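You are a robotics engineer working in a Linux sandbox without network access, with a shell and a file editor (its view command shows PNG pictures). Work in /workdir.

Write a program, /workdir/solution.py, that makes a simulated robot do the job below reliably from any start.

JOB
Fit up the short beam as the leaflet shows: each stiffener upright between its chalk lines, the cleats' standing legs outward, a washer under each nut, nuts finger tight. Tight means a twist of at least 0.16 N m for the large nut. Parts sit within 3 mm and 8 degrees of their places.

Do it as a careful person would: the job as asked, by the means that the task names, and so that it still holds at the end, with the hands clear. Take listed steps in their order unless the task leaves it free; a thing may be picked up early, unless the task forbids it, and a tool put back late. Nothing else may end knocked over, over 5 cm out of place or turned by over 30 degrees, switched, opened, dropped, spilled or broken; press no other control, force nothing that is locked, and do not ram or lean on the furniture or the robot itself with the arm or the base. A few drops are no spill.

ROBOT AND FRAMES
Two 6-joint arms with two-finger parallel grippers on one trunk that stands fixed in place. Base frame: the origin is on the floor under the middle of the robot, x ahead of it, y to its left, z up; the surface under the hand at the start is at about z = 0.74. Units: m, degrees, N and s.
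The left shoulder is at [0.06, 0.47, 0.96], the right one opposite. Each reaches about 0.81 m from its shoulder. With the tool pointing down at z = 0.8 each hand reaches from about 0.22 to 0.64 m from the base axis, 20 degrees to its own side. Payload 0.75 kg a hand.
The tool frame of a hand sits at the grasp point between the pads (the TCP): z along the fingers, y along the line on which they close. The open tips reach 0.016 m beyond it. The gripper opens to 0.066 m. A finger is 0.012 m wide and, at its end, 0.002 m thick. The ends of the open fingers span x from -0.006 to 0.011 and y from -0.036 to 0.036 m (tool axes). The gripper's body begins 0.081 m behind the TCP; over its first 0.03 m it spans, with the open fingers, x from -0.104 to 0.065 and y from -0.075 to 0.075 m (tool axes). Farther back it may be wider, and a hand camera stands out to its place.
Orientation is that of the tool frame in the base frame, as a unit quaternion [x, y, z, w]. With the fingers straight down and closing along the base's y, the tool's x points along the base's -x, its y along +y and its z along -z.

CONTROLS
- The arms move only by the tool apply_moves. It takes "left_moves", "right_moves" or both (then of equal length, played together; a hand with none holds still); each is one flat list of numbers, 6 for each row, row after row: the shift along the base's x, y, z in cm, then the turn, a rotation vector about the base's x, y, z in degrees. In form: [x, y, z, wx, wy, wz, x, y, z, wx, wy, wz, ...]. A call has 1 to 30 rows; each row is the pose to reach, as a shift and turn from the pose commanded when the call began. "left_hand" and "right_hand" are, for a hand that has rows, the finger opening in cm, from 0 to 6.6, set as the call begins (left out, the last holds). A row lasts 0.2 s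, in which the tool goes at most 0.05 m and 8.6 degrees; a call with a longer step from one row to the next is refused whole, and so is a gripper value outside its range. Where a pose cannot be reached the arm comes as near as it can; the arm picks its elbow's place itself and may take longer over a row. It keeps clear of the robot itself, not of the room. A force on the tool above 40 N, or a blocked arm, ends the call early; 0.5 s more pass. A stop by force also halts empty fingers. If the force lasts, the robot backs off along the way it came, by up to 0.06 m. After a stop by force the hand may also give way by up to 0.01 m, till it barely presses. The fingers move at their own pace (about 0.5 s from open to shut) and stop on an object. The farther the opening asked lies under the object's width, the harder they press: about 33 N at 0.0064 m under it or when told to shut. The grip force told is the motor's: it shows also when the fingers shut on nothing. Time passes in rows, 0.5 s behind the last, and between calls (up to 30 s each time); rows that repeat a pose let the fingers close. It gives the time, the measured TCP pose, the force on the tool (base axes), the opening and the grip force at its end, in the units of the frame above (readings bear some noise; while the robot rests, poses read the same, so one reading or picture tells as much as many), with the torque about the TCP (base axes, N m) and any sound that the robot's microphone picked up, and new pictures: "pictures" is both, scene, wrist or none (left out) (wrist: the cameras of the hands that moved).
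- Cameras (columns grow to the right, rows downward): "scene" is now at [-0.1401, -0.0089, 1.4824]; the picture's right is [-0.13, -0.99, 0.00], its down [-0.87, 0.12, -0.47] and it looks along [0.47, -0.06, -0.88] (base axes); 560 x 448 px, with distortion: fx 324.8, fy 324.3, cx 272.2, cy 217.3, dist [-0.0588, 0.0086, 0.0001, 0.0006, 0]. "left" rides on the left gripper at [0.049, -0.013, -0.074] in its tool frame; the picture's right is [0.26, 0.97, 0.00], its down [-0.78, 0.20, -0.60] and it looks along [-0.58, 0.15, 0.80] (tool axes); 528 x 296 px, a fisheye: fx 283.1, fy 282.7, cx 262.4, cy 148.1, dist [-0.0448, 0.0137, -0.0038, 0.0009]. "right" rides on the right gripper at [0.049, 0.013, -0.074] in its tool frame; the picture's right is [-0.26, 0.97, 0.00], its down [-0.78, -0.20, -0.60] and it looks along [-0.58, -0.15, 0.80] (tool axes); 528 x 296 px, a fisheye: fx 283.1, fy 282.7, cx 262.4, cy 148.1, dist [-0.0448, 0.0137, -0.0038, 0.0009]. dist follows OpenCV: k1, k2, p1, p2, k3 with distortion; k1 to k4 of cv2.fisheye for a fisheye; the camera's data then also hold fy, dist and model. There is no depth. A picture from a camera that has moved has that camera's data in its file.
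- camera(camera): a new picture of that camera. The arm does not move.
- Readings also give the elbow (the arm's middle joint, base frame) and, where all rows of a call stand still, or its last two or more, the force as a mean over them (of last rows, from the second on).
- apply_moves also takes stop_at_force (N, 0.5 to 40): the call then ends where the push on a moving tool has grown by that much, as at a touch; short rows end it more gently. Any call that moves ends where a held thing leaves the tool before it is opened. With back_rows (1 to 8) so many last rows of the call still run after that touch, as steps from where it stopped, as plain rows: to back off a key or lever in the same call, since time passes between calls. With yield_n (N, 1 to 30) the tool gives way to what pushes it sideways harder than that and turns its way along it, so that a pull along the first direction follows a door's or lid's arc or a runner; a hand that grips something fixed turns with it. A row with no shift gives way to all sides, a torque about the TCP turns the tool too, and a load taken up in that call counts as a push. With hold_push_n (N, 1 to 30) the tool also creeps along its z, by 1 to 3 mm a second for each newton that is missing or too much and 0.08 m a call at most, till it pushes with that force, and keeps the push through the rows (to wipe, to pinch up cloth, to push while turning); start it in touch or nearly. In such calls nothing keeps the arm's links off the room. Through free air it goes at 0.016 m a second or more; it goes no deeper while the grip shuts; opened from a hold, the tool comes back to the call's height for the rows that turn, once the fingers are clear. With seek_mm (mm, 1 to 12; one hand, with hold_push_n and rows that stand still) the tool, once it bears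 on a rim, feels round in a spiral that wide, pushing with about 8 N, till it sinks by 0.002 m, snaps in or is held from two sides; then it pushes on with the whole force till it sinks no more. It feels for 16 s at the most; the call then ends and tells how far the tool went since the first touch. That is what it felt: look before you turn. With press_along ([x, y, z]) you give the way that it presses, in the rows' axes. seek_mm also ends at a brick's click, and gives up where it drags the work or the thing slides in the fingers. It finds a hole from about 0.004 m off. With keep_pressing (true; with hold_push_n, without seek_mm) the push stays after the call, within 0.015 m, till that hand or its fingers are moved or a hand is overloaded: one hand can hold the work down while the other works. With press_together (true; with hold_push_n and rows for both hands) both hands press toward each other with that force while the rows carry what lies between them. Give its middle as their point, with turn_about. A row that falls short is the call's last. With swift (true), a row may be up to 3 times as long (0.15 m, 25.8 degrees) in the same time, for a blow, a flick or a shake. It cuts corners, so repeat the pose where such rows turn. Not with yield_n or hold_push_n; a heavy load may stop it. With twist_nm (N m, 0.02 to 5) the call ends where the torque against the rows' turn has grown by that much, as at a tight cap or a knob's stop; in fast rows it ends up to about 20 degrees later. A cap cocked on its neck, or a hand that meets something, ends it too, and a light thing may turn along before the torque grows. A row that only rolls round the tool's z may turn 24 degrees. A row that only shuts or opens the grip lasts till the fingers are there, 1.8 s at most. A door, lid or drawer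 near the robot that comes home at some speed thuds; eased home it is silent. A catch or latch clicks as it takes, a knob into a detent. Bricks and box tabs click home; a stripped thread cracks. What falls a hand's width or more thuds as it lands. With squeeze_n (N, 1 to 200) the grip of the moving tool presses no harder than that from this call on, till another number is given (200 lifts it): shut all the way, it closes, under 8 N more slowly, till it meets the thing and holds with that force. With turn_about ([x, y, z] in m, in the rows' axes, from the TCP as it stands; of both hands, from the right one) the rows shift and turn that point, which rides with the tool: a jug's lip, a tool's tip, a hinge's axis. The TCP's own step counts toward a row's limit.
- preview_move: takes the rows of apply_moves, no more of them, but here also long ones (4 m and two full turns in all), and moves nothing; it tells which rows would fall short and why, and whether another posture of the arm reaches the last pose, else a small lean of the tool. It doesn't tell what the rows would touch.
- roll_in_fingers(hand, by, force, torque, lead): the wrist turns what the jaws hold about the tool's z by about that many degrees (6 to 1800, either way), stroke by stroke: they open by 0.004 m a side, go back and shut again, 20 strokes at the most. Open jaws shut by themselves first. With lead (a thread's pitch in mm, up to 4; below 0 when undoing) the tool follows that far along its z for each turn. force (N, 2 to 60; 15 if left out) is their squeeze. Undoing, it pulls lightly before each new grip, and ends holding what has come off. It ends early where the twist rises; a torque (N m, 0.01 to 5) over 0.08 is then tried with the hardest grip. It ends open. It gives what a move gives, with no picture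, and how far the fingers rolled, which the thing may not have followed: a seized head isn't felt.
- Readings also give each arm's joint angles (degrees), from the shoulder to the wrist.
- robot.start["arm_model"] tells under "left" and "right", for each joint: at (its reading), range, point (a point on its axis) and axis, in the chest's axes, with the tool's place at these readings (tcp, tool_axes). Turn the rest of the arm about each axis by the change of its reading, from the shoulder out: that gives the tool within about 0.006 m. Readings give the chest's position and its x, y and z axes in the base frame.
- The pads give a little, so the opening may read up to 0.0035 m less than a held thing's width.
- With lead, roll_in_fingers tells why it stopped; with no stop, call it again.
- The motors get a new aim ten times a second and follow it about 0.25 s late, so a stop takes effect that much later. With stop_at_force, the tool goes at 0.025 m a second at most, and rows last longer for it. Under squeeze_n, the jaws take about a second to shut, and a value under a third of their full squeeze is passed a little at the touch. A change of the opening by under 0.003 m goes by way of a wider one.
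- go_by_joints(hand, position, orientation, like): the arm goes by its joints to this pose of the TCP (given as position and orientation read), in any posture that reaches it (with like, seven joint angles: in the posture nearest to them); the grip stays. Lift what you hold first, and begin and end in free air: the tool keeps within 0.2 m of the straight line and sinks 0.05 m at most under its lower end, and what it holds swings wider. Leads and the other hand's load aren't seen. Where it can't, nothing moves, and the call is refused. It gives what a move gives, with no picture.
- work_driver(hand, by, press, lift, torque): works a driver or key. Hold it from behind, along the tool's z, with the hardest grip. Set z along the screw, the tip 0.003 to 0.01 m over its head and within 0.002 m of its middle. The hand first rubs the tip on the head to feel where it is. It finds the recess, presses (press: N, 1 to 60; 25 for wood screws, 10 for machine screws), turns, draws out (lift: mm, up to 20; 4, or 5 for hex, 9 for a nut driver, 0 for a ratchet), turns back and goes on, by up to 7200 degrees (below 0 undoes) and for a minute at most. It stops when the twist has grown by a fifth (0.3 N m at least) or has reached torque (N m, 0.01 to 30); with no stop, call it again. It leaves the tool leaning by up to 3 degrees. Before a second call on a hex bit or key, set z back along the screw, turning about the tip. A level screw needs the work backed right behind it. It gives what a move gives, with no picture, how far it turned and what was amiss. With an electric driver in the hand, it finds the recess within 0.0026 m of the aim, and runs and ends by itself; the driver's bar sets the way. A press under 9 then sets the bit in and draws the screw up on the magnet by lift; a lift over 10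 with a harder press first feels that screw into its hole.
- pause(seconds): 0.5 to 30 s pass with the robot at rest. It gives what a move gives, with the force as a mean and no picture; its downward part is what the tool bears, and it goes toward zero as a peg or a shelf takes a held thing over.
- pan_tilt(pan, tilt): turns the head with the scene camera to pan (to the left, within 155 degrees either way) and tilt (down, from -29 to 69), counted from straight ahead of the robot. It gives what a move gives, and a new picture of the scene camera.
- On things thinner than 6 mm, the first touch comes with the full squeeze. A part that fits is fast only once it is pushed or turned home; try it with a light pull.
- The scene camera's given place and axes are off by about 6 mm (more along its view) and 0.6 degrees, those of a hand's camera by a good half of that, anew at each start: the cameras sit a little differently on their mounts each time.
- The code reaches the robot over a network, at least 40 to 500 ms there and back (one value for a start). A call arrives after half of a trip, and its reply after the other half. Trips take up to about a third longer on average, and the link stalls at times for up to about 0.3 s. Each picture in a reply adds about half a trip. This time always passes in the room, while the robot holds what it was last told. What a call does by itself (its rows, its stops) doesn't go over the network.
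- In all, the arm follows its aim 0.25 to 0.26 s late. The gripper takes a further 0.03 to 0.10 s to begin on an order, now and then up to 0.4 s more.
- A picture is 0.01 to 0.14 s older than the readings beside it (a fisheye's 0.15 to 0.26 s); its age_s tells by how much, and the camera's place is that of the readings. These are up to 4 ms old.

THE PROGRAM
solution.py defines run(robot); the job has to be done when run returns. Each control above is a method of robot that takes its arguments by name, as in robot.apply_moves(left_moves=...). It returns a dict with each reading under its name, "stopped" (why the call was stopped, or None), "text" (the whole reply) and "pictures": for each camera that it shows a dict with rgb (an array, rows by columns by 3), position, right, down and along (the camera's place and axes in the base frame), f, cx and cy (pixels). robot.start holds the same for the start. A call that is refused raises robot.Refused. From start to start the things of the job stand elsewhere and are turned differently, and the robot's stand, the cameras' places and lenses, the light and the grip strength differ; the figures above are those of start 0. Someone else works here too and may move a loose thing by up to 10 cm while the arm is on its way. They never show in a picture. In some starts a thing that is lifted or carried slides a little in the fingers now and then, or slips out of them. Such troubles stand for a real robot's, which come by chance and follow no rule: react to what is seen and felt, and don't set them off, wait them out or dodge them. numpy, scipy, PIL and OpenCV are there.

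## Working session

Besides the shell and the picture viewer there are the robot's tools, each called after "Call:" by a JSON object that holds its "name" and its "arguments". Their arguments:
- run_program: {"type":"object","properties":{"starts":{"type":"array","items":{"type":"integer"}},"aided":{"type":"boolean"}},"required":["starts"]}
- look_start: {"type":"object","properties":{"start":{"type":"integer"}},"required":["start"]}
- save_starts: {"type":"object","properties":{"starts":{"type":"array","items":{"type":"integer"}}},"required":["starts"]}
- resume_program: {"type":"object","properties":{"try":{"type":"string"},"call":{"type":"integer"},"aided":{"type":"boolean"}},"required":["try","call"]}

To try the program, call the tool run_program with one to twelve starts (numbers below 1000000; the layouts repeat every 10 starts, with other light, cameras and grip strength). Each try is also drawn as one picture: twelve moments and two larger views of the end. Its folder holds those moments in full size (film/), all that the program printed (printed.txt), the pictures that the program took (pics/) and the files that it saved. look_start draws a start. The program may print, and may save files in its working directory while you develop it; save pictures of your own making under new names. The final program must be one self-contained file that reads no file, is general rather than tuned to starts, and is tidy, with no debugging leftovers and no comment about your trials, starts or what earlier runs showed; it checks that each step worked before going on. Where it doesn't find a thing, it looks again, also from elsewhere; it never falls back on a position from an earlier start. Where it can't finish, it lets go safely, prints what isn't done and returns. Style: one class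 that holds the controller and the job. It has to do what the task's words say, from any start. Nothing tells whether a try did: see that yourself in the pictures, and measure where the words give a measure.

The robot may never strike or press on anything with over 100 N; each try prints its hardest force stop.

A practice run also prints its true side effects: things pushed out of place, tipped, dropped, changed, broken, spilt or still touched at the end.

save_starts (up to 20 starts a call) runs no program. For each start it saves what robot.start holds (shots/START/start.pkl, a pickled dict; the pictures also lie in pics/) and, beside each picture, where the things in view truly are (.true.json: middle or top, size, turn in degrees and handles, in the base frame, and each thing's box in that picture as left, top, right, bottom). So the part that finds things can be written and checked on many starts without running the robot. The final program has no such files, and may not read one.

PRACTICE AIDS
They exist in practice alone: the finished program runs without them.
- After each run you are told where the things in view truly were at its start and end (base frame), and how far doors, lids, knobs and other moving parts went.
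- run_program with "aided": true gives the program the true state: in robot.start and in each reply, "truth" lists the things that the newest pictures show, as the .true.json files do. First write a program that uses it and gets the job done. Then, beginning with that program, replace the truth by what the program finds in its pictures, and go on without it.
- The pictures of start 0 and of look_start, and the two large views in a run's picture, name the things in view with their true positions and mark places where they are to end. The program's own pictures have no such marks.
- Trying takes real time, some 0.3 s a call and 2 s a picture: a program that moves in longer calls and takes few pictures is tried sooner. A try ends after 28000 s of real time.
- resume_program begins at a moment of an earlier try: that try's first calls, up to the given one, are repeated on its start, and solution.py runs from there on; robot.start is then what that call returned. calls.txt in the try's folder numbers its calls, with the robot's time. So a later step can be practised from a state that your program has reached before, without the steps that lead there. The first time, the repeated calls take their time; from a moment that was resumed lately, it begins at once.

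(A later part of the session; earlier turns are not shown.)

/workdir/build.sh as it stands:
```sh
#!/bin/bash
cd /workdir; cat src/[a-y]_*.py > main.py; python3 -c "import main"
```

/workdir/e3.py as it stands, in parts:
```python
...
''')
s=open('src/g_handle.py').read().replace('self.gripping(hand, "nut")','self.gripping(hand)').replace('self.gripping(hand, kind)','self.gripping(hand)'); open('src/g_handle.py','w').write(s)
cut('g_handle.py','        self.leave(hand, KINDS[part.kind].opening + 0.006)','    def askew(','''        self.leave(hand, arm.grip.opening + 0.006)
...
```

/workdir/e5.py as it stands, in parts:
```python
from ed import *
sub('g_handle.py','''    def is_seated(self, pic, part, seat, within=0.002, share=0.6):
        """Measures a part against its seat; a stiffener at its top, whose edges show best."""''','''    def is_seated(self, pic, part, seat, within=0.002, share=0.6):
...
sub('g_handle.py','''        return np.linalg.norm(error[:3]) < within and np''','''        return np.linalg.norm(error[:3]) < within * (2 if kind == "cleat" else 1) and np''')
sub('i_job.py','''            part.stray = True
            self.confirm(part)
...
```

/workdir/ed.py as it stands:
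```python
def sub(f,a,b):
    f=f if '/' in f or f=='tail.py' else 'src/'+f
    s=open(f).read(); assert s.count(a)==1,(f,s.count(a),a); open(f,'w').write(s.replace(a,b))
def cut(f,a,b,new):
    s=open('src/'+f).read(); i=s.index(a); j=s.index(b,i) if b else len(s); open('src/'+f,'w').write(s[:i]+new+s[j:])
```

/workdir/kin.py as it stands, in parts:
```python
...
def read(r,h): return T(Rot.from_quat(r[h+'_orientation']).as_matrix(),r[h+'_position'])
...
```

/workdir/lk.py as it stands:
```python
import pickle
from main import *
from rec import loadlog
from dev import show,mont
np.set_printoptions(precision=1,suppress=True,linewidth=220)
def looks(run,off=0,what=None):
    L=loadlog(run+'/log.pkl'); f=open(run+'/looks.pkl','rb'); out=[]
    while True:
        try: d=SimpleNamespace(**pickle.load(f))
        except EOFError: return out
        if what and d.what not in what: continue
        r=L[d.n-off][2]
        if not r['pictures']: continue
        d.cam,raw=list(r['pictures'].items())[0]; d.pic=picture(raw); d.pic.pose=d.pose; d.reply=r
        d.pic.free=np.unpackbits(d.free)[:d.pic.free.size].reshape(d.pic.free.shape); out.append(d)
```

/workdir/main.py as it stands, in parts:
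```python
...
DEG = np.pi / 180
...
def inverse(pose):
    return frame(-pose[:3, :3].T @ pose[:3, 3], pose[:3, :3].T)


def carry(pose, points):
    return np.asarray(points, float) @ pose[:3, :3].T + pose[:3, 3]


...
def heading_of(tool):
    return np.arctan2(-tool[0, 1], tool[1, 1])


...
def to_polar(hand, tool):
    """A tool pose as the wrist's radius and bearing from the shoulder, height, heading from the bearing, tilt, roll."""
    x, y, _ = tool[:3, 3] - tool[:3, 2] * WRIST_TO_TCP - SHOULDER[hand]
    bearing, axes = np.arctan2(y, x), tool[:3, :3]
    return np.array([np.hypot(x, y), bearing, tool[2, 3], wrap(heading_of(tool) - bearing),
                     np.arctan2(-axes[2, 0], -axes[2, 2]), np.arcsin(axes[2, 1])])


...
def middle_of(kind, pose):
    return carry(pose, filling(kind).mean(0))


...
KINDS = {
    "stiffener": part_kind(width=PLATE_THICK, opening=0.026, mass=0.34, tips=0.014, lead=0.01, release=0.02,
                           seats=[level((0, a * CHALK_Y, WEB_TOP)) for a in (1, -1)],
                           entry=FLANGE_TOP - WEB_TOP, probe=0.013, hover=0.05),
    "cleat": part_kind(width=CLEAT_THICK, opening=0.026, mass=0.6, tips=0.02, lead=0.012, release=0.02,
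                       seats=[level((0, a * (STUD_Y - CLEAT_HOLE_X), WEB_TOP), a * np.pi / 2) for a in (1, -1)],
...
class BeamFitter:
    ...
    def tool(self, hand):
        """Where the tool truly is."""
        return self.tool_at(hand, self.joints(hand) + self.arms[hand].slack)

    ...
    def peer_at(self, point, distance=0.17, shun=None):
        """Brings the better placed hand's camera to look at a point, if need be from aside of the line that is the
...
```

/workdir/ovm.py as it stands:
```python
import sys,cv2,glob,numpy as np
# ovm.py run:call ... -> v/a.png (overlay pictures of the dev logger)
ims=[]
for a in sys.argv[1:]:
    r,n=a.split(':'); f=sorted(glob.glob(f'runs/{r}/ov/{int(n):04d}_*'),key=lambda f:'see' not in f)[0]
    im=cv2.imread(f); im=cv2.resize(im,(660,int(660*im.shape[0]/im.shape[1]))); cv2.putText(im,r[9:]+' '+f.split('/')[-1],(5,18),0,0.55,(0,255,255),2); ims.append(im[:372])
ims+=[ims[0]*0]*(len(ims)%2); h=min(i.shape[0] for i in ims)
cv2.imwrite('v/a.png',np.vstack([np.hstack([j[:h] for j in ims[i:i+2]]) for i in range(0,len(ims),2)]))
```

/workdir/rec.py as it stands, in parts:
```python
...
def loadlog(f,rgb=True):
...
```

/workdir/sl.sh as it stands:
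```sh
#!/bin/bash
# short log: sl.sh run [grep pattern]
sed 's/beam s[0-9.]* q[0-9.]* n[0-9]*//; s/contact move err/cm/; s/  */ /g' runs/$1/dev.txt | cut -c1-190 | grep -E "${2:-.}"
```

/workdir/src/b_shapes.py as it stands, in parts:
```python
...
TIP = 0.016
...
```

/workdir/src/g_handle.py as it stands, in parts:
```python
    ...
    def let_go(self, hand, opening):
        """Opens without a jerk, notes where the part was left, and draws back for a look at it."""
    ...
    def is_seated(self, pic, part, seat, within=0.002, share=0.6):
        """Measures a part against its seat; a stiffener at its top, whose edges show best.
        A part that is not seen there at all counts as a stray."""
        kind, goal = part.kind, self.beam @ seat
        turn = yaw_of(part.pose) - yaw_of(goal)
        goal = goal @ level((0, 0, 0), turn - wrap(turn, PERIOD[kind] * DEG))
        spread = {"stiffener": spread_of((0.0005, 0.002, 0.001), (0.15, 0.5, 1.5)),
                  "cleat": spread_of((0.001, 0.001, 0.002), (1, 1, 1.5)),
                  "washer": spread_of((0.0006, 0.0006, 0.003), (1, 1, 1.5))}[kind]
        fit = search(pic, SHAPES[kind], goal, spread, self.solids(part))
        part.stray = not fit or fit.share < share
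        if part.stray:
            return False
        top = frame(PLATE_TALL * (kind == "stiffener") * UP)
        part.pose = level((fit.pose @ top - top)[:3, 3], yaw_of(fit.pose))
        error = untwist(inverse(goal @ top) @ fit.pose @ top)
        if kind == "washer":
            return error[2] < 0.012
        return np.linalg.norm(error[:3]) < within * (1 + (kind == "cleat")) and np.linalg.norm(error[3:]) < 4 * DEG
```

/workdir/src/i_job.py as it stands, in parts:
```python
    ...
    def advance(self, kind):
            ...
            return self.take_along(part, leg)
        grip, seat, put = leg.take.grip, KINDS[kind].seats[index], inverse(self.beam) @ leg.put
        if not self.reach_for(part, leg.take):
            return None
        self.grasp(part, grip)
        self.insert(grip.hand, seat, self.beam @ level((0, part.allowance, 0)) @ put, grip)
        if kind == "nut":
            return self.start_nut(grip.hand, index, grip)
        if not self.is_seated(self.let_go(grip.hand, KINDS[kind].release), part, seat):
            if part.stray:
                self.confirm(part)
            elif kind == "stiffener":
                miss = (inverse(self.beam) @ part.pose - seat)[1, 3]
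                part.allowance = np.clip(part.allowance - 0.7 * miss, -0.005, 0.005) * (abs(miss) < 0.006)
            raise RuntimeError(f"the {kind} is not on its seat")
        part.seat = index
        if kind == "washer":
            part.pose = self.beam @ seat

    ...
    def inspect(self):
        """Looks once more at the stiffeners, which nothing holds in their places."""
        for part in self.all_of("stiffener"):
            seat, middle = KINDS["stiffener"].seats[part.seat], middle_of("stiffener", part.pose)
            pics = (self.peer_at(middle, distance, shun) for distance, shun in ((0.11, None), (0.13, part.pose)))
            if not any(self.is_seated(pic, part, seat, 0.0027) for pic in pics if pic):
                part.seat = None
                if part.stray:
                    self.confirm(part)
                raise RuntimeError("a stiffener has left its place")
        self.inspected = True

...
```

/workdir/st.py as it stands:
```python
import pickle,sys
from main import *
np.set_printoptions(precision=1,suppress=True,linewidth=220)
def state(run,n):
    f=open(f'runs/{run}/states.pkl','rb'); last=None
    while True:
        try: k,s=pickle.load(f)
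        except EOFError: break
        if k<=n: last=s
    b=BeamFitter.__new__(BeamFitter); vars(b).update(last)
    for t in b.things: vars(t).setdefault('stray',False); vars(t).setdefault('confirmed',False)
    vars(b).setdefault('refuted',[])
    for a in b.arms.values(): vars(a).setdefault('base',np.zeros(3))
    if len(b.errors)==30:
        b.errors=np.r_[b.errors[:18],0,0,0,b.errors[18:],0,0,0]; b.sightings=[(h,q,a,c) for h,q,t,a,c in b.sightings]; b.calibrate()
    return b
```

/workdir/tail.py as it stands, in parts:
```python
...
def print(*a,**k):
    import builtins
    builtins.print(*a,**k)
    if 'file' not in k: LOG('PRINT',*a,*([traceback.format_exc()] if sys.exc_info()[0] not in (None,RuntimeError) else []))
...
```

```bash
cd /workdir && cp -r src src_bak8 && python - <<'E'
from ed import *
sub('g_handle.py',"""        part.stray = not fit or fit.share < share
""","""        part.stray = not fit or fit.share < share or fit.size < 15
""")
s=open('src/g_handle.py').read()
s+='''
    def seen_seated(self, part, seat, within=0.002):
        """Like is_seated, by up to two new looks from aside."""
        middle = middle_of(part.kind, part.pose)
        pics = (self.peer_at(middle, distance, shun) for distance, shun in ((0.11, None), (0.13, part.pose)))
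        return any(self.is_seated(pic, part, seat, within) for pic in pics if pic)
'''
open('src/g_handle.py','w').write(s)
sub('i_job.py',"""        if not self.is_seated(self.let_go(grip.hand, KINDS[kind].release), part, seat):
            if part.stray:
""","""        seated = self.is_seated(self.let_go(grip.hand, KINDS[kind].release), part, seat)
        if not (seated or part.stray and self.seen_seated(part, seat)):
            if part.stray:
""")
sub('i_job.py',"""            seat, middle = KINDS["stiffener"].seats[part.seat], middle_of("stiffener", part.pose)
            pics = (self.peer_at(middle, distance, shun) for distance, shun in ((0.11, None), (0.13, part.pose)))
            if not any(self.is_seated(pic, part, seat, 0.0027) for pic in pics if pic):
""","""            if not self.seen_seated(part, KINDS["stiffener"].seats[part.seat], 0.0027):
""")
E
./build.sh; tail -25 src/g_handle.py; ./sl.sh 033_start84 | sed -n '/!176/,/^29[0-9]/p' | cut -c1-170 | head -70
```

```text
    def is_seated(self, pic, part, seat, within=0.002, share=0.6):
        """Measures a part against its seat; a stiffener at its top, whose edges show best.
        A part that is not seen there at all counts as a stray."""
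        kind, goal = part.kind, self.beam @ seat
        turn = yaw_of(part.pose) - yaw_of(goal)
        goal = goal @ level((0, 0, 0), turn - wrap(turn, PERIOD[kind] * DEG))
        spread = {"stiffener": spread_of((0.0005, 0.002, 0.001), (0.15, 0.5, 1.5)),
                  "cleat": spread_of((0.001, 0.001, 0.002), (1, 1, 1.5)),
                  "washer": spread_of((0.0006, 0.0006, 0.003), (1, 1, 1.5))}[kind]
        fit = search(pic, SHAPES[kind], goal, spread, self.solids(part))
        part.stray = not fit or fit.share < share or fit.size < 15
        if part.stray:
            return False
        top = frame(PLATE_TALL * (kind == "stiffener") * UP)
        part.pose = level((fit.pose @ top - top)[:3, 3], yaw_of(fit.pose))
        error = untwist(inverse(goal @ top) @ fit.pose @ top)
        if kind == "washer":
            return error[2] < 0.012
        return np.linalg.norm(error[:3]) < within * (1 + (kind == "cleat")) and np.linalg.norm(error[3:]) < 4 * DEG

    def seen_seated(self, part, seat, within=0.002):
        """Like is_seated, by up to two new looks from aside."""
        middle = middle_of(part.kind, part.pose)
        pics = (self.peer_at(middle, distance, shun) for distance, shun in ((0.11, None), (0.13, part.pose)))
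        return any(self.is_seated(pic, part, seat, within) for pic in pics if pic)
 !176 stopped in row 11 (left hand): the held thing left the tool; the commanded pose is now the measured one
PRINT Trouble: the left arm's move ended early: stopped in row 11 (left hand): the held thing left the tool; the commanded pose is now the measured one
181/597s seated False [ 0. 162.5 43.5] y90 lean0.0 true [0.536, 0.36] z0.74 y-53 t0
181/597s notice cleat [('cleat', '[ -9.6 360.1 -11.9] y-52')]
182/605s see False nofit [ -9.6 360.1 -11.9] y-52 moved [0. 0. 0.] true [0.536, 0.36] z0.74 y-53 t0
183/609s see False nofit [ -9.6 360.1 -11.9] y-52 moved [0. 0. 0.] true [0.536, 0.36] z0.74 y-53 t0
183/609s CONFIRM cleat [ -9.6 360.1 -11.9] y-52 -> True [ -9.5 360.4 -11.8] y-52 true [0.536, 0.36] z0.74 y-53 t0 10s
183/609s PLAN cleat [ -9.5 360.4 -11.8] y-52 -> 0 relay left c3.3 t30 h38>-90 1s
184/627s see True nofit [ -9.3 359.4 -11.9] y-52 moved [ 0.2 -1. -0.1] beam nofit true [0.536, 0.36] z0.74 y-53 t0
187/631s grasp w 0.0059 32.4 off [ 0.3 -0.2 -0.1]
189/639s held [-0.2 -0. 0.6] [ 0.3 0.1 -0.1] at [-37.6 350.9 11.2] y179 lean0.4 true [0.508, 0.351] z0.763 y180 t0
191/642s cm [0.5 0.2 1.9] F [-1.4, 1.7, 1.0] [-35.9 350.7 -12.1] y180
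194/646s see True s0.93 q0.82 n220 [-34.9 351.3 -12. ] y180 moved [ 1. 0.7 -0.1] true [0.51, 0.351] z0.74 y-180 t0
194/646s PLAN cleat [-34.9 351.3 -12. ] y180 -> 0 seat left c0.2 t10 h90>-0 0s
196/655s see True s0.91 q0.77 n174 [-34.4 351. -12.7] y-180 moved [ 0.4 -0.4 -0.7] beam nofit true [0.51, 0.351] z0.74 y-180 t0
199/659s grasp w 0.006 32.7 off [-0.1 0.3 -0.3]
200/664s held [ 0.6 0.2 -1.1] [-0.2 -0. 0.1] beam nofit at [ -0.2 162.5 101.2] y90 lean0.3 true [0.545, 0.162] z0.853 y90 t0
201/666s held [0.1 0. 0. ] [-0. 0.1 0. ] beam nofit at [ -0.3 161.6 74.5] y90 lean0.2 true [0.545, 0.161] z0.826 y90 t0
203/669s cm [-0.2 -0.4 -0.5] F [0.6, -0.1, -4.8] [ -0.3 162.2 57.9] y90
204/670s cm [ 0.7 -0.4 -0.5] F [1.1, -0.9, -4.0] [ 0.6 162.1 47. ] y90
205/671s cm [ 0.7 -0.3 1.5] F [1.1, -1.4, 0.4] [ 0.7 162.1 44.1] y90
208/675s seated True [ -0.2 163. 44.4] y90 lean0.0 true [0.545, 0.163] z0.795 y90 t0
208/675s PLAN washer [-173.2 185.7 4. ] y-90 -> 0 seat left c0.9 t10 h-50>6 1s
209/680s see True s0.92 q0.77 n60 [-174.7 186. 3.3] y-90 moved [-1.5 0.2 -0.7] true [0.37, 0.186] z0.756 y-90 t0
210/682s see True s0.91 q0.73 n75 [-174.5 185.6 2.8] y-90 moved [ 0.2 -0.3 -0.5] beam nofit true [0.37, 0.186] z0.756 y-90 t0
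214/686s grasp w 0.0283 33.0 off [-0.2 -0.4 0.1]
215/691s held [-0.4 0.1 -0.6] [-0.2 -1. 0. ] at [ 28.3 150.6 94.4] y6 lean1.2 true [0.573, 0.15] z0.847 y-33 t0
216/692s held [-0. -0. 0.1] [-0. -0.5 0. ] at [ 28.9 148.9 76.6] y6 lean0.8 true [0.573, 0.148] z0.829 y-34 t1
218/696s cm [1.1 0.9 1.7] F [1.0, 0.1, 2.2] [ 29.2 150.9 61.1] y6
219/696s cm [0.7 1.1 0.6] F [-6.3, 4.1, -0.7] [ 28.7 151.1 59.1] y6
220/698s cm [1.2 0.5 1.6] F [-2.1, 1.6, 0.9] [ 29.3 150.5 55.2] y6
223/702s seated True [ 28. 149.5 51.2] y10 lean0.0 true [0.574, 0.149] z0.801 y-34 t0
223/702s PLAN washer [-173.5 131.7 4. ] y-90 -> 1 seat left c0.4 t-0 h-30>-0 0s
224/707s see True s0.90 q0.73 n63 [-175.1 132.2 3.5] y-90 moved [-1.6 0.4 -0.5] true [0.37, 0.132] z0.756 y-90 t0
225/708s see True s0.98 q0.76 n78 [-174.4 132. 2.5] y-90 moved [ 0.7 -0.2 -1. ] beam nofit true [0.37, 0.132] z0.756 y-90 t0
228/712s grasp w 0.0275 32.9 off [-0.7 -0.8 -0.2]
229/716s held [-0.2 0.2 -0.8] [-0.3 -0.1 -0. ] at [-26.8 151.5 93.7] y0 lean0.5 true [0.518, 0.151] z0.846 y-61 t1
230/718s held [ 0.1 -0.1 -0.2] [0.3 0.3 0. ] at [-27.2 150.7 75.5] y0 lean0.2 true [0.517, 0.15] z0.828 y-61 t1
233/722s cm [0.1 0. 0.5] F [1.0, -1.4, 1.1] [-27.9 150. 59.9] y-0
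234/723s cm [-0.1 0. 0.8] F [-2.9, 2.1, 0.2] [-28.2 150.1 59.3] y-0
235/724s cm [-0. 0.4 2.3] F [0.7, -0.6, 13.8] [-28. 150.4 55.8] y0
238/729s seated True [-28.1 149.7 49.4] y-0 lean0.0 true [0.516, 0.15] z0.801 y-61 t0
238/729s PLAN washer [-173.8 77.7 4. ] y-90 -> 2 seat right c1.2 t20 h50>-16 1s
240/741s see True s0.89 q0.74 n56 [-175.2 78.7 3.8] y-90 moved [-1.4 0.9 -0.2] true [0.37, 0.078] z0.756 y-90 t0
241/743s see True s0.93 q0.70 n70 [-175.7 78.3 3.8] y-90 moved [-0.5 -0.4 -0.1] true [0.37, 0.078] z0.756 y-90 t0
246/749s grasp w 0.0289 33.3 off [ 0.3 -0.5 -0.2]
247/754s held [-0.5 0. 0.1] [ 0.2 -0.3 -0. ] at [ 29.1 -152.2 92.7] y-17 lean0.4 true [0.574, -0.152] z0.844 y-156 t0
248/756s held [-0.1 -0. 0.2] [ 0.1 -0.5 -0. ] at [ 27.2 -149.5 73.5] y-17 lean0.5 true [0.572, -0.149] z0.825 y-156 t1
253/762s cm [0.4 0.7 0.8] F [-0.4, -0.4, 0.8] [ 28.3 -149.4 60.2] y-17
254/763s cm [1.3 0.3 2.2] F [4.9, 4.3, 0.3] [ 29.3 -149.7 60.7] y-16
255/764s cm [ 1.2 -0.2 1.5] F [0.8, 0.7, 1.6] [ 29.2 -150.2 55. ] y-17
258/769s seated True [ 28. -149.9 49.2] y-20 lean0.0 true [0.573, -0.15] z0.801 y-157 t0
258/769s PLAN washer [-174.1 23.7 4. ] y-90 -> 3 seat right c0.6 t10 h50>-8 1s
259/774s see True s0.94 q0.75 n59 [-174.6 24.5 3.3] y-90 moved [-0.5 0.8 -0.7] true [0.37, 0.024] z0.756 y-90 t0
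260/776s see True s0.90 q0.69 n74 [-175.1 24.5 3.1] y-90 moved [-0.6 -0.1 -0.2] true [0.37, 0.024] z0.756 y-90 t0
263/780s grasp w 0.0286 33.3 off [ 1.9 -0.3 -0. ]
264/785s held [-1. -0. 0.2] [ 0. 0.2 -0. ] at [ -24.9 -150.9 94.6] y-9 lean0.3 true [0.52, -0.151] z0.847 y-148 t0
265/787s held [-0.2 -0. 0.4] [ 0.1 -0.2 -0. ] at [ -26.7 -150.4 75.2] y-9 lean0.2 true [0.518, -0.15] z0.828 y-148 t0
270/793s cm [ 1. -0.7 1.2] F [1.2, 1.1, 0.8] [ -27. -150.8 60.6] y-8
271/794s cm [0. 0.1 0.6] F [-2.9, -1.5, 1.5] [ -28.1 -150. 59.1] y-8
272/795s cm [0.6 0.7 0.9] F [0.8, 0.9, 2.1] [ -27.4 -149.4 54.4] y-8
275/799s seated True [ -28.2 -149.7 50. ] y-10 lean0.0 true [0.517, -0.149] z0.801 y-149 t0
275/799s PLAN nut [-109.2 -167.1 -12. ] y-0 -> 0 relay right c2.4 t25 h-30>30 3s
276/805s see True s0.86 q0.71 n54 [-108.2 -167.7 -12.3] y-9 moved [ 1. -0.7 -0.3] true [0.437, -0.167] z0.74 y52 t0
276/805s PLAN nut [-108.2 -167.7 -12.3] y-9 -> 0 relay right c2.3 t20 h21>90 3s
277/813s see True s0.96 q0.73 n74 [-107.9 -166.8 -12.4] y-8 moved [ 0.3 0.9 -0.1] true [0.437, -0.167] z0.74 y52 t0
280/818s grasp w 0.0228 32.9 off [ 1. -1. -0.1]
281/824s held [-0.4 0. 2.9] [-0.2 2.7 0. ] beam nofit at [-236.2 -50. 10.2] y-0 lean3.0 true [0.308, -0.05] z0.761 y120 t3
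283/826s cm [-0.1 -0.5 2.3] F [-1.6, -1.4, 6.0] [-236.2 -50.8 -11.6] y-0
286/830s see True s0.92 q0.78 n72 [-236. -51.3 -11.2] y0 moved [ 0.1 -0.4 0.8] beam nofit true [0.309, -0.051] z0.74 y119 t0
```

```bash
cd /workdir && ./sl.sh 033_start84 | sed -n '1,/!176/p' | grep -v " cm \| held " | cut -c1-160 | sed -n '18,90p'
```

```text
61/158s see False s0.15 q0.11 n193 [ 92. 304.9 -12.8] y-43 moved [0. 0. 0.] true [0.689, 0.249] z0.74 y-43 t0
61/158s CONFIRM cleat [ 92. 304.9 -12.8] y-43 -> True [142.9 249.5 -12.3] y-43 true [0.689, 0.249] z0.74 y-43 t0 13s
61/158s PLAN cleat [ 61.3 -295.4 -12. ] y128 -> 1 relay right c4.6 t43 h38>90 2s
63/181s see True s0.91 q0.69 n173 [ 60.7 -295.5 -12.9] y125 moved [-0.6 -0.1 -0.9] true [0.605, -0.297] z0.74 y125 t0
64/183s see True s0.82 q0.64 n219 [ 61. -295.4 -12.6] y125 moved [0.3 0.1 0.2] beam nofit true [0.605, -0.297] z0.74 y125 t0
67/187s grasp w 0.0055 32.8 off [ 0.3 -0.2 -0.1]
73/199s see True s0.95 q0.77 n218 [ -34.6 -400.2 -12.5] y-180 moved [ 0.1 0.1 -0.5] true [0.51, -0.401] z0.74 y180 t0
73/199s PLAN cleat [ -34.6 -400.2 -12.5] y-180 -> 1 seat right c0.2 t10 h-90>-0 0s
75/208s see True s0.98 q0.90 n179 [ -34.9 -400. -12.5] y180 moved [-0.4 0.2 -0. ] beam nofit true [0.51, -0.401] z0.74 y180 t0
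78/212s grasp w 0.0058 33.2 off [ 0.2 -0.3 -0.2]
86/227s seated True [ 0.1 -161.9 42.6] y-90 lean0.0 true [0.545, -0.162] z0.795 y-90 t0
86/227s SHOVE cleat [142.9 249.5 -12.3] y-43 (array([-43.7, 41.1, 0. ]), 'left', np.float64(44.000000000000014))
88/238s see True nofit [143.3 248.6 -12.8] y-43 moved [ 0.3 -1. -0.5] true [0.689, 0.249] z0.74 y-43 t0
94/251s see False nofit [108.3 281.5 -12.8] y-43 moved [0. 0. 0.] true [0.686, 0.251] z0.74 y-44 t0
95/255s see False nofit [108.3 281.5 -12.8] y-43 moved [0. 0. 0.] true [0.686, 0.251] z0.74 y-44 t0
95/255s CONFIRM cleat [108.3 281.5 -12.8] y-43 -> True [140.7 251.9 -12. ] y-44 true [0.686, 0.251] z0.74 y-44 t0 17s
95/255s SHOVE cleat [140.7 251.9 -12. ] y-44 (array([-43.4, 41.4, 0. ]), 'left', np.float64(44.000000000000014))
96/277s see True nofit [140.9 250.9 -12.5] y-43 moved [ 0.2 -1. -0.5] true [0.686, 0.251] z0.74 y-44 t0
102/290s see False nofit [106.1 284. -12.6] y-43 moved [0. 0. 0.] true [0.683, 0.254] z0.74 y-44 t0
103/293s see False nofit [106.1 284. -12.6] y-43 moved [0. 0. 0.] true [0.683, 0.254] z0.74 y-44 t0
103/293s CONFIRM cleat [106.1 284. -12.6] y-43 -> True [137.9 254.5 -11.9] y-44 true [0.683, 0.254] z0.74 y-44 t0 16s
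103/293s SHOVE cleat [137.9 254.5 -11.9] y-44 (array([-43.3, 41.5, 0. ]), 'left', np.float64(44.000000000000014))
104/314s see True nofit [138.1 253.5 -12.6] y-43 moved [ 0.1 -1. -0.8] true [0.683, 0.254] z0.74 y-44 t0
110/328s see False nofit [103.4 286.7 -12.7] y-43 moved [0. 0. 0.] true [0.681, 0.256] z0.74 y-44 t0
111/331s see False nofit [103.4 286.7 -12.7] y-43 moved [0. 0. 0.] true [0.681, 0.256] z0.74 y-44 t0
111/331s CONFIRM cleat [103.4 286.7 -12.7] y-43 -> True [136.4 255.8 -12. ] y-44 true [0.681, 0.256] z0.74 y-44 t0 16s
111/331s SHOVE cleat [136.4 255.8 -12. ] y-44 (array([-43. , 41.8, 0. ]), 'left', np.float64(44.000000000000014))
112/352s see True nofit [135.9 255.5 -12.5] y-44 moved [-0.5 -0.2 -0.5] true [0.681, 0.256] z0.74 y-44 t0
118/366s see False nofit [101.4 288.9 -12.5] y-44 moved [0. 0. 0.] true [0.678, 0.259] z0.74 y-45 t0
119/369s see False nofit [101.4 288.9 -12.5] y-44 moved [0. 0. 0.] true [0.678, 0.259] z0.74 y-45 t0
119/369s CONFIRM cleat [101.4 288.9 -12.5] y-44 -> True [132.3 258.9 -12. ] y-45 true [0.678, 0.259] z0.74 y-45 t0 15s
119/369s SHOVE cleat [132.3 258.9 -12. ] y-45 (array([-42.6, 42.2, 0. ]), 'left', np.float64(44.000000000000014))
120/389s see True nofit [132.7 258.4 -12.4] y-44 moved [ 0.4 -0.5 -0.4] true [0.678, 0.259] z0.74 y-45 t0
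126/403s see False nofit [ 98.6 292.1 -12.4] y-44 moved [0. 0. 0.] true [0.675, 0.261] z0.74 y-45 t0
127/406s see False nofit [ 98.6 292.1 -12.4] y-44 moved [0. 0. 0.] true [0.675, 0.261] z0.74 y-45 t0
127/406s CONFIRM cleat [ 98.6 292.1 -12.4] y-44 -> True [129.5 261.5 -12. ] y-45 true [0.675, 0.261] z0.74 y-45 t0 13s
127/406s SHOVE cleat [129.5 261.5 -12. ] y-45 (array([-42.3, 42.5, 0. ]), 'left', np.float64(44.000000000000014))
128/425s see True nofit [130.1 260.7 -12.4] y-45 moved [ 0.6 -0.8 -0.4] true [0.675, 0.261] z0.74 y-45 t0
134/438s see False nofit [ 96.2 294.7 -12.4] y-45 moved [0. 0. 0.] true [0.67, 0.266] z0.74 y-46 t0
135/441s see False nofit [ 96.2 294.7 -12.4] y-45 moved [0. 0. 0.] true [0.67, 0.266] z0.74 y-46 t0
135/441s CONFIRM cleat [ 96.2 294.7 -12.4] y-45 -> True [124.1 266.6 -11.9] y-46 true [0.67, 0.266] z0.74 y-46 t0 14s
135/441s SHOVE cleat [124.1 266.6 -11.9] y-46 (array([-41.9, 42.9, 0. ]), 'left', np.float64(44.000000000000014))
136/460s see True nofit [125. 265.3 -12.6] y-45 moved [ 0.9 -1.3 -0.7] true [0.67, 0.266] z0.74 y-46 t0
142/474s see False nofit [ 91.4 299.6 -12.6] y-45 moved [0. 0. 0.] true [0.663, 0.271] z0.74 y-47 t0
143/477s see False nofit [ 91.4 299.6 -12.6] y-45 moved [0. 0. 0.] true [0.663, 0.271] z0.74 y-47 t0
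143/477s CONFIRM cleat [ 91.4 299.6 -12.6] y-45 -> True [118. 271.9 -11.9] y-47 true [0.663, 0.271] z0.74 y-47 t0 14s
143/477s SHOVE cleat [118. 271.9 -11.9] y-47 (array([-41.2, 43.6, 0. ]), 'left', np.float64(44.000000000000014))
144/497s see True nofit [118.5 271.2 -12.5] y-46 moved [ 0.5 -0.8 -0.6] true [0.663, 0.271] z0.74 y-47 t0
150/510s see False nofit [ 85.5 306. -12.5] y-46 moved [0. 0. 0.] true [0.661, 0.274] z0.74 y-47 t0
151/513s see False nofit [ 85.5 306. -12.5] y-46 moved [0. 0. 0.] true [0.661, 0.274] z0.74 y-47 t0
151/513s CONFIRM cleat [ 85.5 306. -12.5] y-46 -> True [115.2 274.6 -11.9] y-47 true [0.661, 0.274] z0.74 y-47 t0 12s
151/513s SHOVE cleat [115.2 274.6 -11.9] y-47 (array([-40.8, 44. , 0. ]), 'left', np.float64(34.00000000000001))
152/530s see True nofit [114.8 274.4 -12. ] y-47 moved [-0.4 -0.1 -0.1] beam nofit true [0.661, 0.274] z0.74 y-47 t0
160/545s see False nofit [ 82.1 309.6 -12. ] y-47 moved [0. 0. 0.] true [0.634, 0.304] z0.74 y-50 t0
161/548s see False nofit [ 82.1 309.6 -12. ] y-47 moved [0. 0. 0.] true [0.634, 0.304] z0.74 y-50 t0
161/548s CONFIRM cleat [ 82.1 309.6 -12. ] y-47 -> True [ 88.7 304.4 -12.1] y-50 true [0.634, 0.304] z0.74 y-50 t0 12s
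161/548s PLAN cleat [ 88.7 304.4 -12.1] y-50 -> 0 drag left c3.9 t25 h40>40 0s
162/564s see True nofit [ 88.6 304. -12.1] y-50 moved [-0. -0.3 -0. ] beam nofit true [0.634, 0.304] z0.74 y-50 t0
167/570s grasp w 0.0057 33.0 off [-0.8 -0.9 -0.3]
171/578s see True s0.90 q0.73 n214 [-13.9 362.5 -11.8] y-50 moved [-0.9 0.8 0.1] beam nofit true [0.531, 0.362] z0.74 y-50 t0
171/578s PLAN cleat [-13.9 362.5 -11.8] y-50 -> 0 relay left c3.2 t25 h40>-90 1s
172/583s see True s0.93 q0.73 n220 [-14.1 362.4 -11.7] y-50 moved [-0.2 -0.1 0.1] beam nofit true [0.531, 0.362] z0.74 y-50 t0
175/587s grasp w 0.0054 32.6 off [ 0.6 0. -0.1]
```

```bash
cd /workdir && cat > t44.py <<'E'
from lk import *
from st import state
import sys
run,a,b=sys.argv[1],int(sys.argv[2]),int(sys.argv[3])
L=loadlog('runs/'+run+'/log.pkl'); s=state(run,b)
for n in range(a,b):
    name,kw,r=L[n]; h='left' if 'left_moves' in kw or kw.get('hand')=='left' else 'right'
    s.reply=r; t=s.tool(h); rel=inverse(s.beam)@t
    tr=[x for x in r.get('truth',[]) if x['name']==sys.argv[4]]; tr=tr and min(tr,key=lambda x:np.linalg.norm(x['centre'][:2]-t[:2,3]))
    print(n,name[:5],len(kw.get(h+'_moves',[]))//6,kw.get(h+'_hand',''),carry(rel,(0.005,0,TIP))*1000,f"h{heading_of(t)/DEG:.0f} t{to_polar(h,t)[4]/DEG:.0f}",'w',r[h+'_grip_width'],r[h+'_force'],tr and (tr['centre'][:2],tr['foot_top_z'][0],tr['yaw'],tr['tilt']),(r['stopped'] or '')[:30],np.array(r[h+'_joint angles']))
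E
export OMP_NUM_THREADS=1; python t44.py 033_start84 87 95 'end cleat'; python t44.py 033_start84 152 161 'end cleat'; python ovm.py 033_start84:88 033_start84:152; sed -n '/^KINDS/,/^}/p;/^def grips_for/,/^def /p' src/b_shapes.py
```

```text
87 apply 20  [-300.2 -467.5  252.3] h-0 t-0 w 0.0197 [2.8, 0.5, 1.4] ([0.545, -0.162], 0.795, -90.0, 0)  [  0.1 -31.7   0.  126.8   0.8  85.6   2.3]
88 apply 21 0.0 [154.6 242.4  70.5] h-51 t44 w 0.0001 [1.5, -1.0, 1.9] ([0.689, 0.249], 0.74, -43.0, 0)  [ 11.3  54.3   0.   56.6  43.9  40.7 -66.2]
89 apply 4  [164.2 230.   51.5] h-51 t44 w 0.0001 [-7.5, 1.1, 1.7] ([0.689, 0.249], 0.74, -43.0, 0)  [ 12.4  59.3   0.   50.2  41.7  41.1 -63.1]
90 apply 5  [170.3 223.7  42.6] h-50 t44 w 0.0001 [-7.4, 0.9, 0.9] ([0.689, 0.249], 0.74, -43.0, 0)  [ 12.9  62.3   0.   46.1  40.5  41.5 -61.2]
91 apply 5  [175.3 219.9  39.4] h-50 t45 w 0.0001 [-4.6, -0.2, 6.1] ([0.688, 0.25], 0.74, -43.0, 0)  [ 13.1  63.5   0.   45.1  42.2  40.1 -62.9]
92 apply 13  [127.6 264.8  25.3] h-51 t44 w 0.0001 [6.1, -1.9, -2.4] ([0.686, 0.251], 0.74, -44.0, 0)  [  9.6  52.4   0.   70.1  55.6  33.8 -82. ]
93 apply 4  [127.6 265.7  52.2] h-51 t44 w 0.0001 [6.5, -0.7, -3.2] ([0.686, 0.251], 0.74, -44.0, 0)  [  9.6  49.3   0.   70.2  51.8  35.5 -77.7]
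94 apply 17 6.6 [ 54.7 292.6 114.6] h-18 t10 w 0.066 [-5.1, 2.1, 0.3] ([0.686, 0.251], 0.74, -44.0, 0)  [17.8 41.5  0.  61.2  0.9 67.7 -0.9]
152 apply 16 0.0 [143.7 231.6  74.7] h-20 t34 w 0.0002 [-0.1, -0.4, 1.5] ([0.661, 0.274], 0.74, -47.0, 0)  [20.6 51.2  0.  57.1 -0.2 38.   1.2]
153 apply 4  [155.5 227.   54. ] h-20 t34 w 0.0002 [-7.8, 2.1, 0.6] ([0.661, 0.274], 0.74, -47.0, 0)  [20.6 56.4  0.  50.9 -0.2 39.1  1.3]
154 apply 6  [162.1 224.6  44.9] h-20 t34 w 0.0002 [-7.8, 3.0, 0.7] ([0.661, 0.274], 0.74, -47.0, 0)  [20.6 59.2  0.  47.2 -0.1 39.9  1.3]
155 apply 3  [161.9 224.8  44.9] h-20 t34 w 0.0002 [4.1, -2.2, -2.1] ([0.661, 0.274], 0.74, -47.0, 0)  [20.6 59.2  0.  47.1 -0.2 40.1  1.3]
156 apply 2  [162.  224.8  45.2] h-20 t34 w 0.0002 [5.2, -2.1, -1.4] ([0.661, 0.274], 0.74, -47.0, 0)  [20.6 59.2  0.  47.2 -0.2 40.1  1.3]
157 apply 6  [159.6 225.6  24.3] h-20 t33 w 0.0002 [-3.8, 2.0, 1.3] ([0.661, 0.274], 0.74, -47.0, 0)  [20.6 61.   0.  47.3 -0.1 38.9  1.2]
158 apply 11  [122.1 264.   32.6] h-20 t35 w 0.0002 [6.1, -3.7, 0.8] ([0.635, 0.303], 0.74, -49.0, 0)  [17.9 48.4  0.  71.8  3.9 25.6 -4.8]
159 apply 5  [123.1 264.7  58.6] h-20 t35 w 0.0002 [3.1, 0.9, -1.8] ([0.634, 0.304], 0.74, -50.0, 0)  [17.9 45.8  0.  71.3  3.1 28.8 -3.8]
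160 apply 12 6.6 [ 26.  318.7 112.5] h-16 t9 w 0.066 [5.7, -2.0, -1.7] ([0.634, 0.304], 0.74, -50.0, 0)  [16.  34.4  0.  74.5  1.2 62.  -1. ]
KINDS = {
    "stiffener": part_kind(width=PLATE_THICK, opening=0.026, mass=0.34, tips=0.014, lead=0.01, release=0.02,
                           seats=[level((0, a * CHALK_Y, WEB_TOP)) for a in (1, -1)],
                           entry=FLANGE_TOP - WEB_TOP, probe=0.013, hover=0.05),
    "cleat": part_kind(width=CLEAT_THICK, opening=0.026, mass=0.6, tips=0.02, lead=0.012, release=0.02,
                       seats=[level((0, a * (STUD_Y - CLEAT_HOLE_X), WEB_TOP), a * np.pi / 2) for a in (1, -1)],
                       entry=STUD_TOP - WEB_TOP, probe=0.01, hover=0.048),
    "washer": part_kind(width=2 * WASHER_RADIUS, opening=0.04, mass=0.0, tips=-0.004, lead=0.008, release=0.034,
                        seats=[level((x, y, WASHER_Z)) for x, y in STUDS],
                        entry=STUD_TOP - WASHER_Z, probe=0.009, hover=0.035),
    "nut": part_kind(width=NUT_FLATS, opening=0.036, mass=0.0, tips=0.0035, lead=0.007, release=0.032,
                     seats=[level((x, y, NUT_Z)) for x, y in STUDS], entry=STUD_TOP - NUT_Z, probe=0.003, hover=0.032)}


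def grip_pose(kind, tilt, tips, along=0.0, turn=0):
    """The tool's pose in the frame of a part that it holds."""
    lean, heading = np.sin(tilt * DEG), (turn + 90 * (kind in ("cleat", "nut"))) * DEG
    height = tips + max(0.011 * lean, -0.006 * lean)
    middle = np.array([CLEAT_BACK - CLEAT_THICK / 2 if kind == "cleat" else 0, 0, height])
    middle += along * rot_z(heading - wrap(turn * DEG, np.pi) * (kind == "cleat"))[:, 0]
    tool = pointing(middle, heading, tilt * DEG)
    return shifted(tool, rot_z(heading)[:, 0] * KINDS[kind].lead * lean - TIP * tool[:3, 2])


def grips_for(kind, on_floor=False, dragging=False):
def grips_for(kind, on_floor=False, dragging=False):
    """The grips worth trying on a kind of part. One that only drags it may be off centre and askew."""
    """The grips worth trying on a kind of part. One that only drags it may be off centre and askew."""
    facts, tilts = KINDS[kind], (0, 10, -10, 20, -20, 25, 30, 33, 36, 40, 43, 46, 50)
    facts, tilts = KINDS[kind], (0, 10, -10, 20, -20, 25, 30, 33, 36, 40, 43, 46, 50)
    offsets, turns = {"stiffener": ((0, -0.01, -0.02), (0,)), "cleat": ((0, -0.008), (0, 180))}.get(kind, ((0,), (0,)))
    offsets, turns = {"stiffener": ((0, -0.01, -0.02), (0,)), "cleat": ((0, -0.008), (0, 180))}.get(kind, ((0,), (0,)))
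    shallow = kind == "washer" and on_floor
    shallow = kind == "washer" and on_floor
    if shallow:
    if shallow:
        offsets = (0.003,)
        offsets = (0.003,)
    elif dragging:
    elif dragging:
        tilts = (0, -15, 15, 25, 35, 45)
        tilts = (0, -15, 15, 25, 35, 45)
        offsets, turns = {"stiffener": ((0, -0.03, 0.03), (0,)), "nut": ((0, -0.003, -0.005), (0,)),
        offsets, turns = {"stiffener": ((0, -0.03, 0.03), (0,)), "nut": ((0, -0.003, -0.005), (0,)),
                          "cleat": ((0, -0.025, 0.025, -0.042, 0.042), (0, 180, 25, -25, 155, 205))}[kind]
                          "cleat": ((0, -0.025, 0.025, -0.042, 0.042), (0, 180, 25, -25, 155, 205))}[kind]
    grips = []
    grips = []
    for hand, tilt, along, turn in product(SIDE, tilts, offsets, turns):
    for hand, tilt, along, turn in product(SIDE, tilts, offsets, turns):
        tips = 0.0005 if shallow else facts.tips + 0.006 * (kind == "stiffener" and tilt > 42)
        tips = 0.0005 if shallow else facts.tips + 0.006 * (kind == "stiffener" and tilt > 42)
        off_centre = (along / 0.0055) ** 2 if kind == "nut" else abs(along) * (15 if dragging else 60)
        off_centre = (along / 0.0055) ** 2 if kind == "nut" else abs(along) * (15 if dragging else 60)
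        cost = (tilt / 40) ** 2 * (1 + 2 * shallow) + off_centre + (turn % 180 > 0)
        cost = (tilt / 40) ** 2 * (1 + 2 * shallow) + off_centre + (turn % 180 > 0)
        grips.append(SimpleNamespace(hand=hand, cost=cost, pose=grip_pose(kind, tilt, tips, along, turn),
        grips.append(SimpleNamespace(hand=hand, cost=cost, pose=grip_pose(kind, tilt, tips, along, turn),
                                     width=facts.width, opening=facts.opening + 0.012 * (turn % 180 > 0)))
                                     width=facts.width, opening=facts.opening + 0.012 * (turn % 180 > 0)))
    return grips
    return grips




def rescue_grips(kind, rest):
def rescue_grips(kind, rest):
    """Grips on a part that has fallen over, and the attitudes from which it then tips to a better rest.
    A stiffener is taken by its long edges, a cleat on its back by its toe, and one like a tent by its holes."""
    if kind == "stiffener":
        tips, axes, width, opening = (-0.012, 0.001 - PLATE_THICK / 2, PLATE_TALL / 2), rot_x(-np.pi / 2), 0.038, 0.052
        tilts, leans = (0, 12, -12, 25, 35), ()
    elif kind == "nut":
        tips, axes, width, opening = (0.008, 0, NUT_TALL / 2), rot_y(-np.pi / 2), NUT_FLATS, 0.038
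        tilts, leans = (0, 20, -20), (35, 145, 45, 135)
    elif rest == 1:
        tips, axes, width, opening = (-0.006, 0, CLEAT_THICK / 2), rot_y(-np.pi / 2) @ rot_z(np.pi / 2), 0.006, 0.03
        tilts, leans = (0, 20, -20, 35, 45), (35, 44, 52)
    else:
        tips, axes, width, opening = (CLEAT_HOLE_X, 0, 0.007), rot_y(np.pi), 0.038, 0.051
        tilts, leans = (0, 10, -10), (124, 131, 138)
    grips = []
    for hand, tilt, turn in product(SIDE, tilts, (0, np.pi)):
        pose = frame(tips, axes) @ pointing(0.005 * abs(np.sin(tilt * DEG)) * UP, turn, tilt * DEG)
        grips.append(SimpleNamespace(hand=hand, cost=(tilt / 30) ** 2, width=width, opening=opening,
                                     pose=pose @ frame((-0.0045, 0, -TIP))))
    return grips, [rot_y(lean * DEG) for lean in leans]


def on_nut(way, point, turn):
    """The tool's pose on a nut at a point. Beyond the way's plain turns it rolls about its own z instead."""
    grip, plain = way.grip.pose, np.clip(turn, *way.turns)
    middle = frame(carry(inverse(grip), NUT_TALL / 2 * UP))
    return level(point, plain) @ grip @ middle @ level((0, 0, 0), (turn - plain) / grip[2, 2]) @ inverse(middle)


def screwed(pose, turn):
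    """A nut's pose after a clockwise turn on its stud."""
    return level(pose[:3, 3] - PITCH * turn / (2 * np.pi) * UP, yaw_of(pose) - turn)


# The hand in the tool frame; a finger's y counts outward from the jaw's face.
TIP = 0.016


def on_finger(points, side, opening):
    return np.array([(x, side * (opening / 2 + y), z) for x, y, z in points])


@lru_cache(maxsize=64)
def finger_shape(opening):
    """The fingers as the hand's camera sees them."""
    far_edge = [(-0.0009, 0.0001, 0.014), (-0.0103, 0.0027, -0.012), (-0.0204, 0.0055, -0.04)]
    back_edge = [(0.01, 0.003, 0.014), (0.0125, 0.0087, 0.001), (0.0151, 0.0144, -0.012), (0.0184, 0.021, -0.028)]
    tip_edge = [(0.0104, 0, 0.0162), (-0.0001, -0.0001, 0.016)]
    window_edge = [(0.0037, 0.00185, -0.0026), (0.0115, 0.0061, -0.0435)]
    blade = tip_edge + far_edge + back_edge + [(0.0104, 0.002, TIP), (0, 0.002, TIP), (-0.0103, 0.0144, -0.012),
                                               (0.021, 0.0257, -0.04), (0.0204, 0.0055, -0.038),
                                               (-0.0204, 0.0257, -0.04)]
    heel = [(x, y, z) for x, z in ((0.021, -0.039), (0.031, -0.048), (0.033, -0.056), (0.028, -0.068),
                                   (-0.029, -0.068), (-0.0204, -0.039)) for y in (0.0055, 0.031)]
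    edges, bodies = [], []
    for side in (-1, 1):
        edges += [path(on_finger(tip_edge, side, opening), step=0.0013, weight=2)]
        edges += [path(on_finger(points, side, opening), step=0.002) for points in (far_edge, back_edge, window_edge)]
        bodies += [wire(hull(on_finger(points, side, opening)), 0.005) for points in (blade, heel)]
    return shape(edges), bodies


@lru_cache(maxsize=64)
def hand_shape(hand, opening):
    """The room that the hand takes: fingers, rail, camera, housing and wrist."""
    outline = ((-0.006, TIP, 0, 0.002), (0.011, TIP, 0, 0.002), (-0.022, -0.04, 0.004, 0.026),
               (0.032, -0.049, 0.005, 0.028), (-0.025, -0.08, 0.005, 0.03), (0.028, -0.08, 0.005, 0.03))
    finger = [(x, y, z) for x, z, *sides in outline for y in sides]
    camera = [(x, MOUNT[hand][1, 3] * 1.15 + y, z) for y in (-0.01, 0.01)
              for x, z in ((0.02, -0.085), (0.053, -0.071), (0.066, -0.082), (0.06, -0.097), (0.02, -0.105))]
    solids = [hull(on_finger(finger, side, opening)) for side in (-1, 1)]
    solids += [hull(camera), box((-0.024, -0.075, -0.11), (0.024, 0.075, -0.078)),
               box((-0.104, -0.035, -0.135), (-0.02, 0.035, -0.095)),
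               box((-0.035, -0.035, -0.23), (0.035, 0.035, -0.1))]
    return shape(solids=solids, step=0.007)
```

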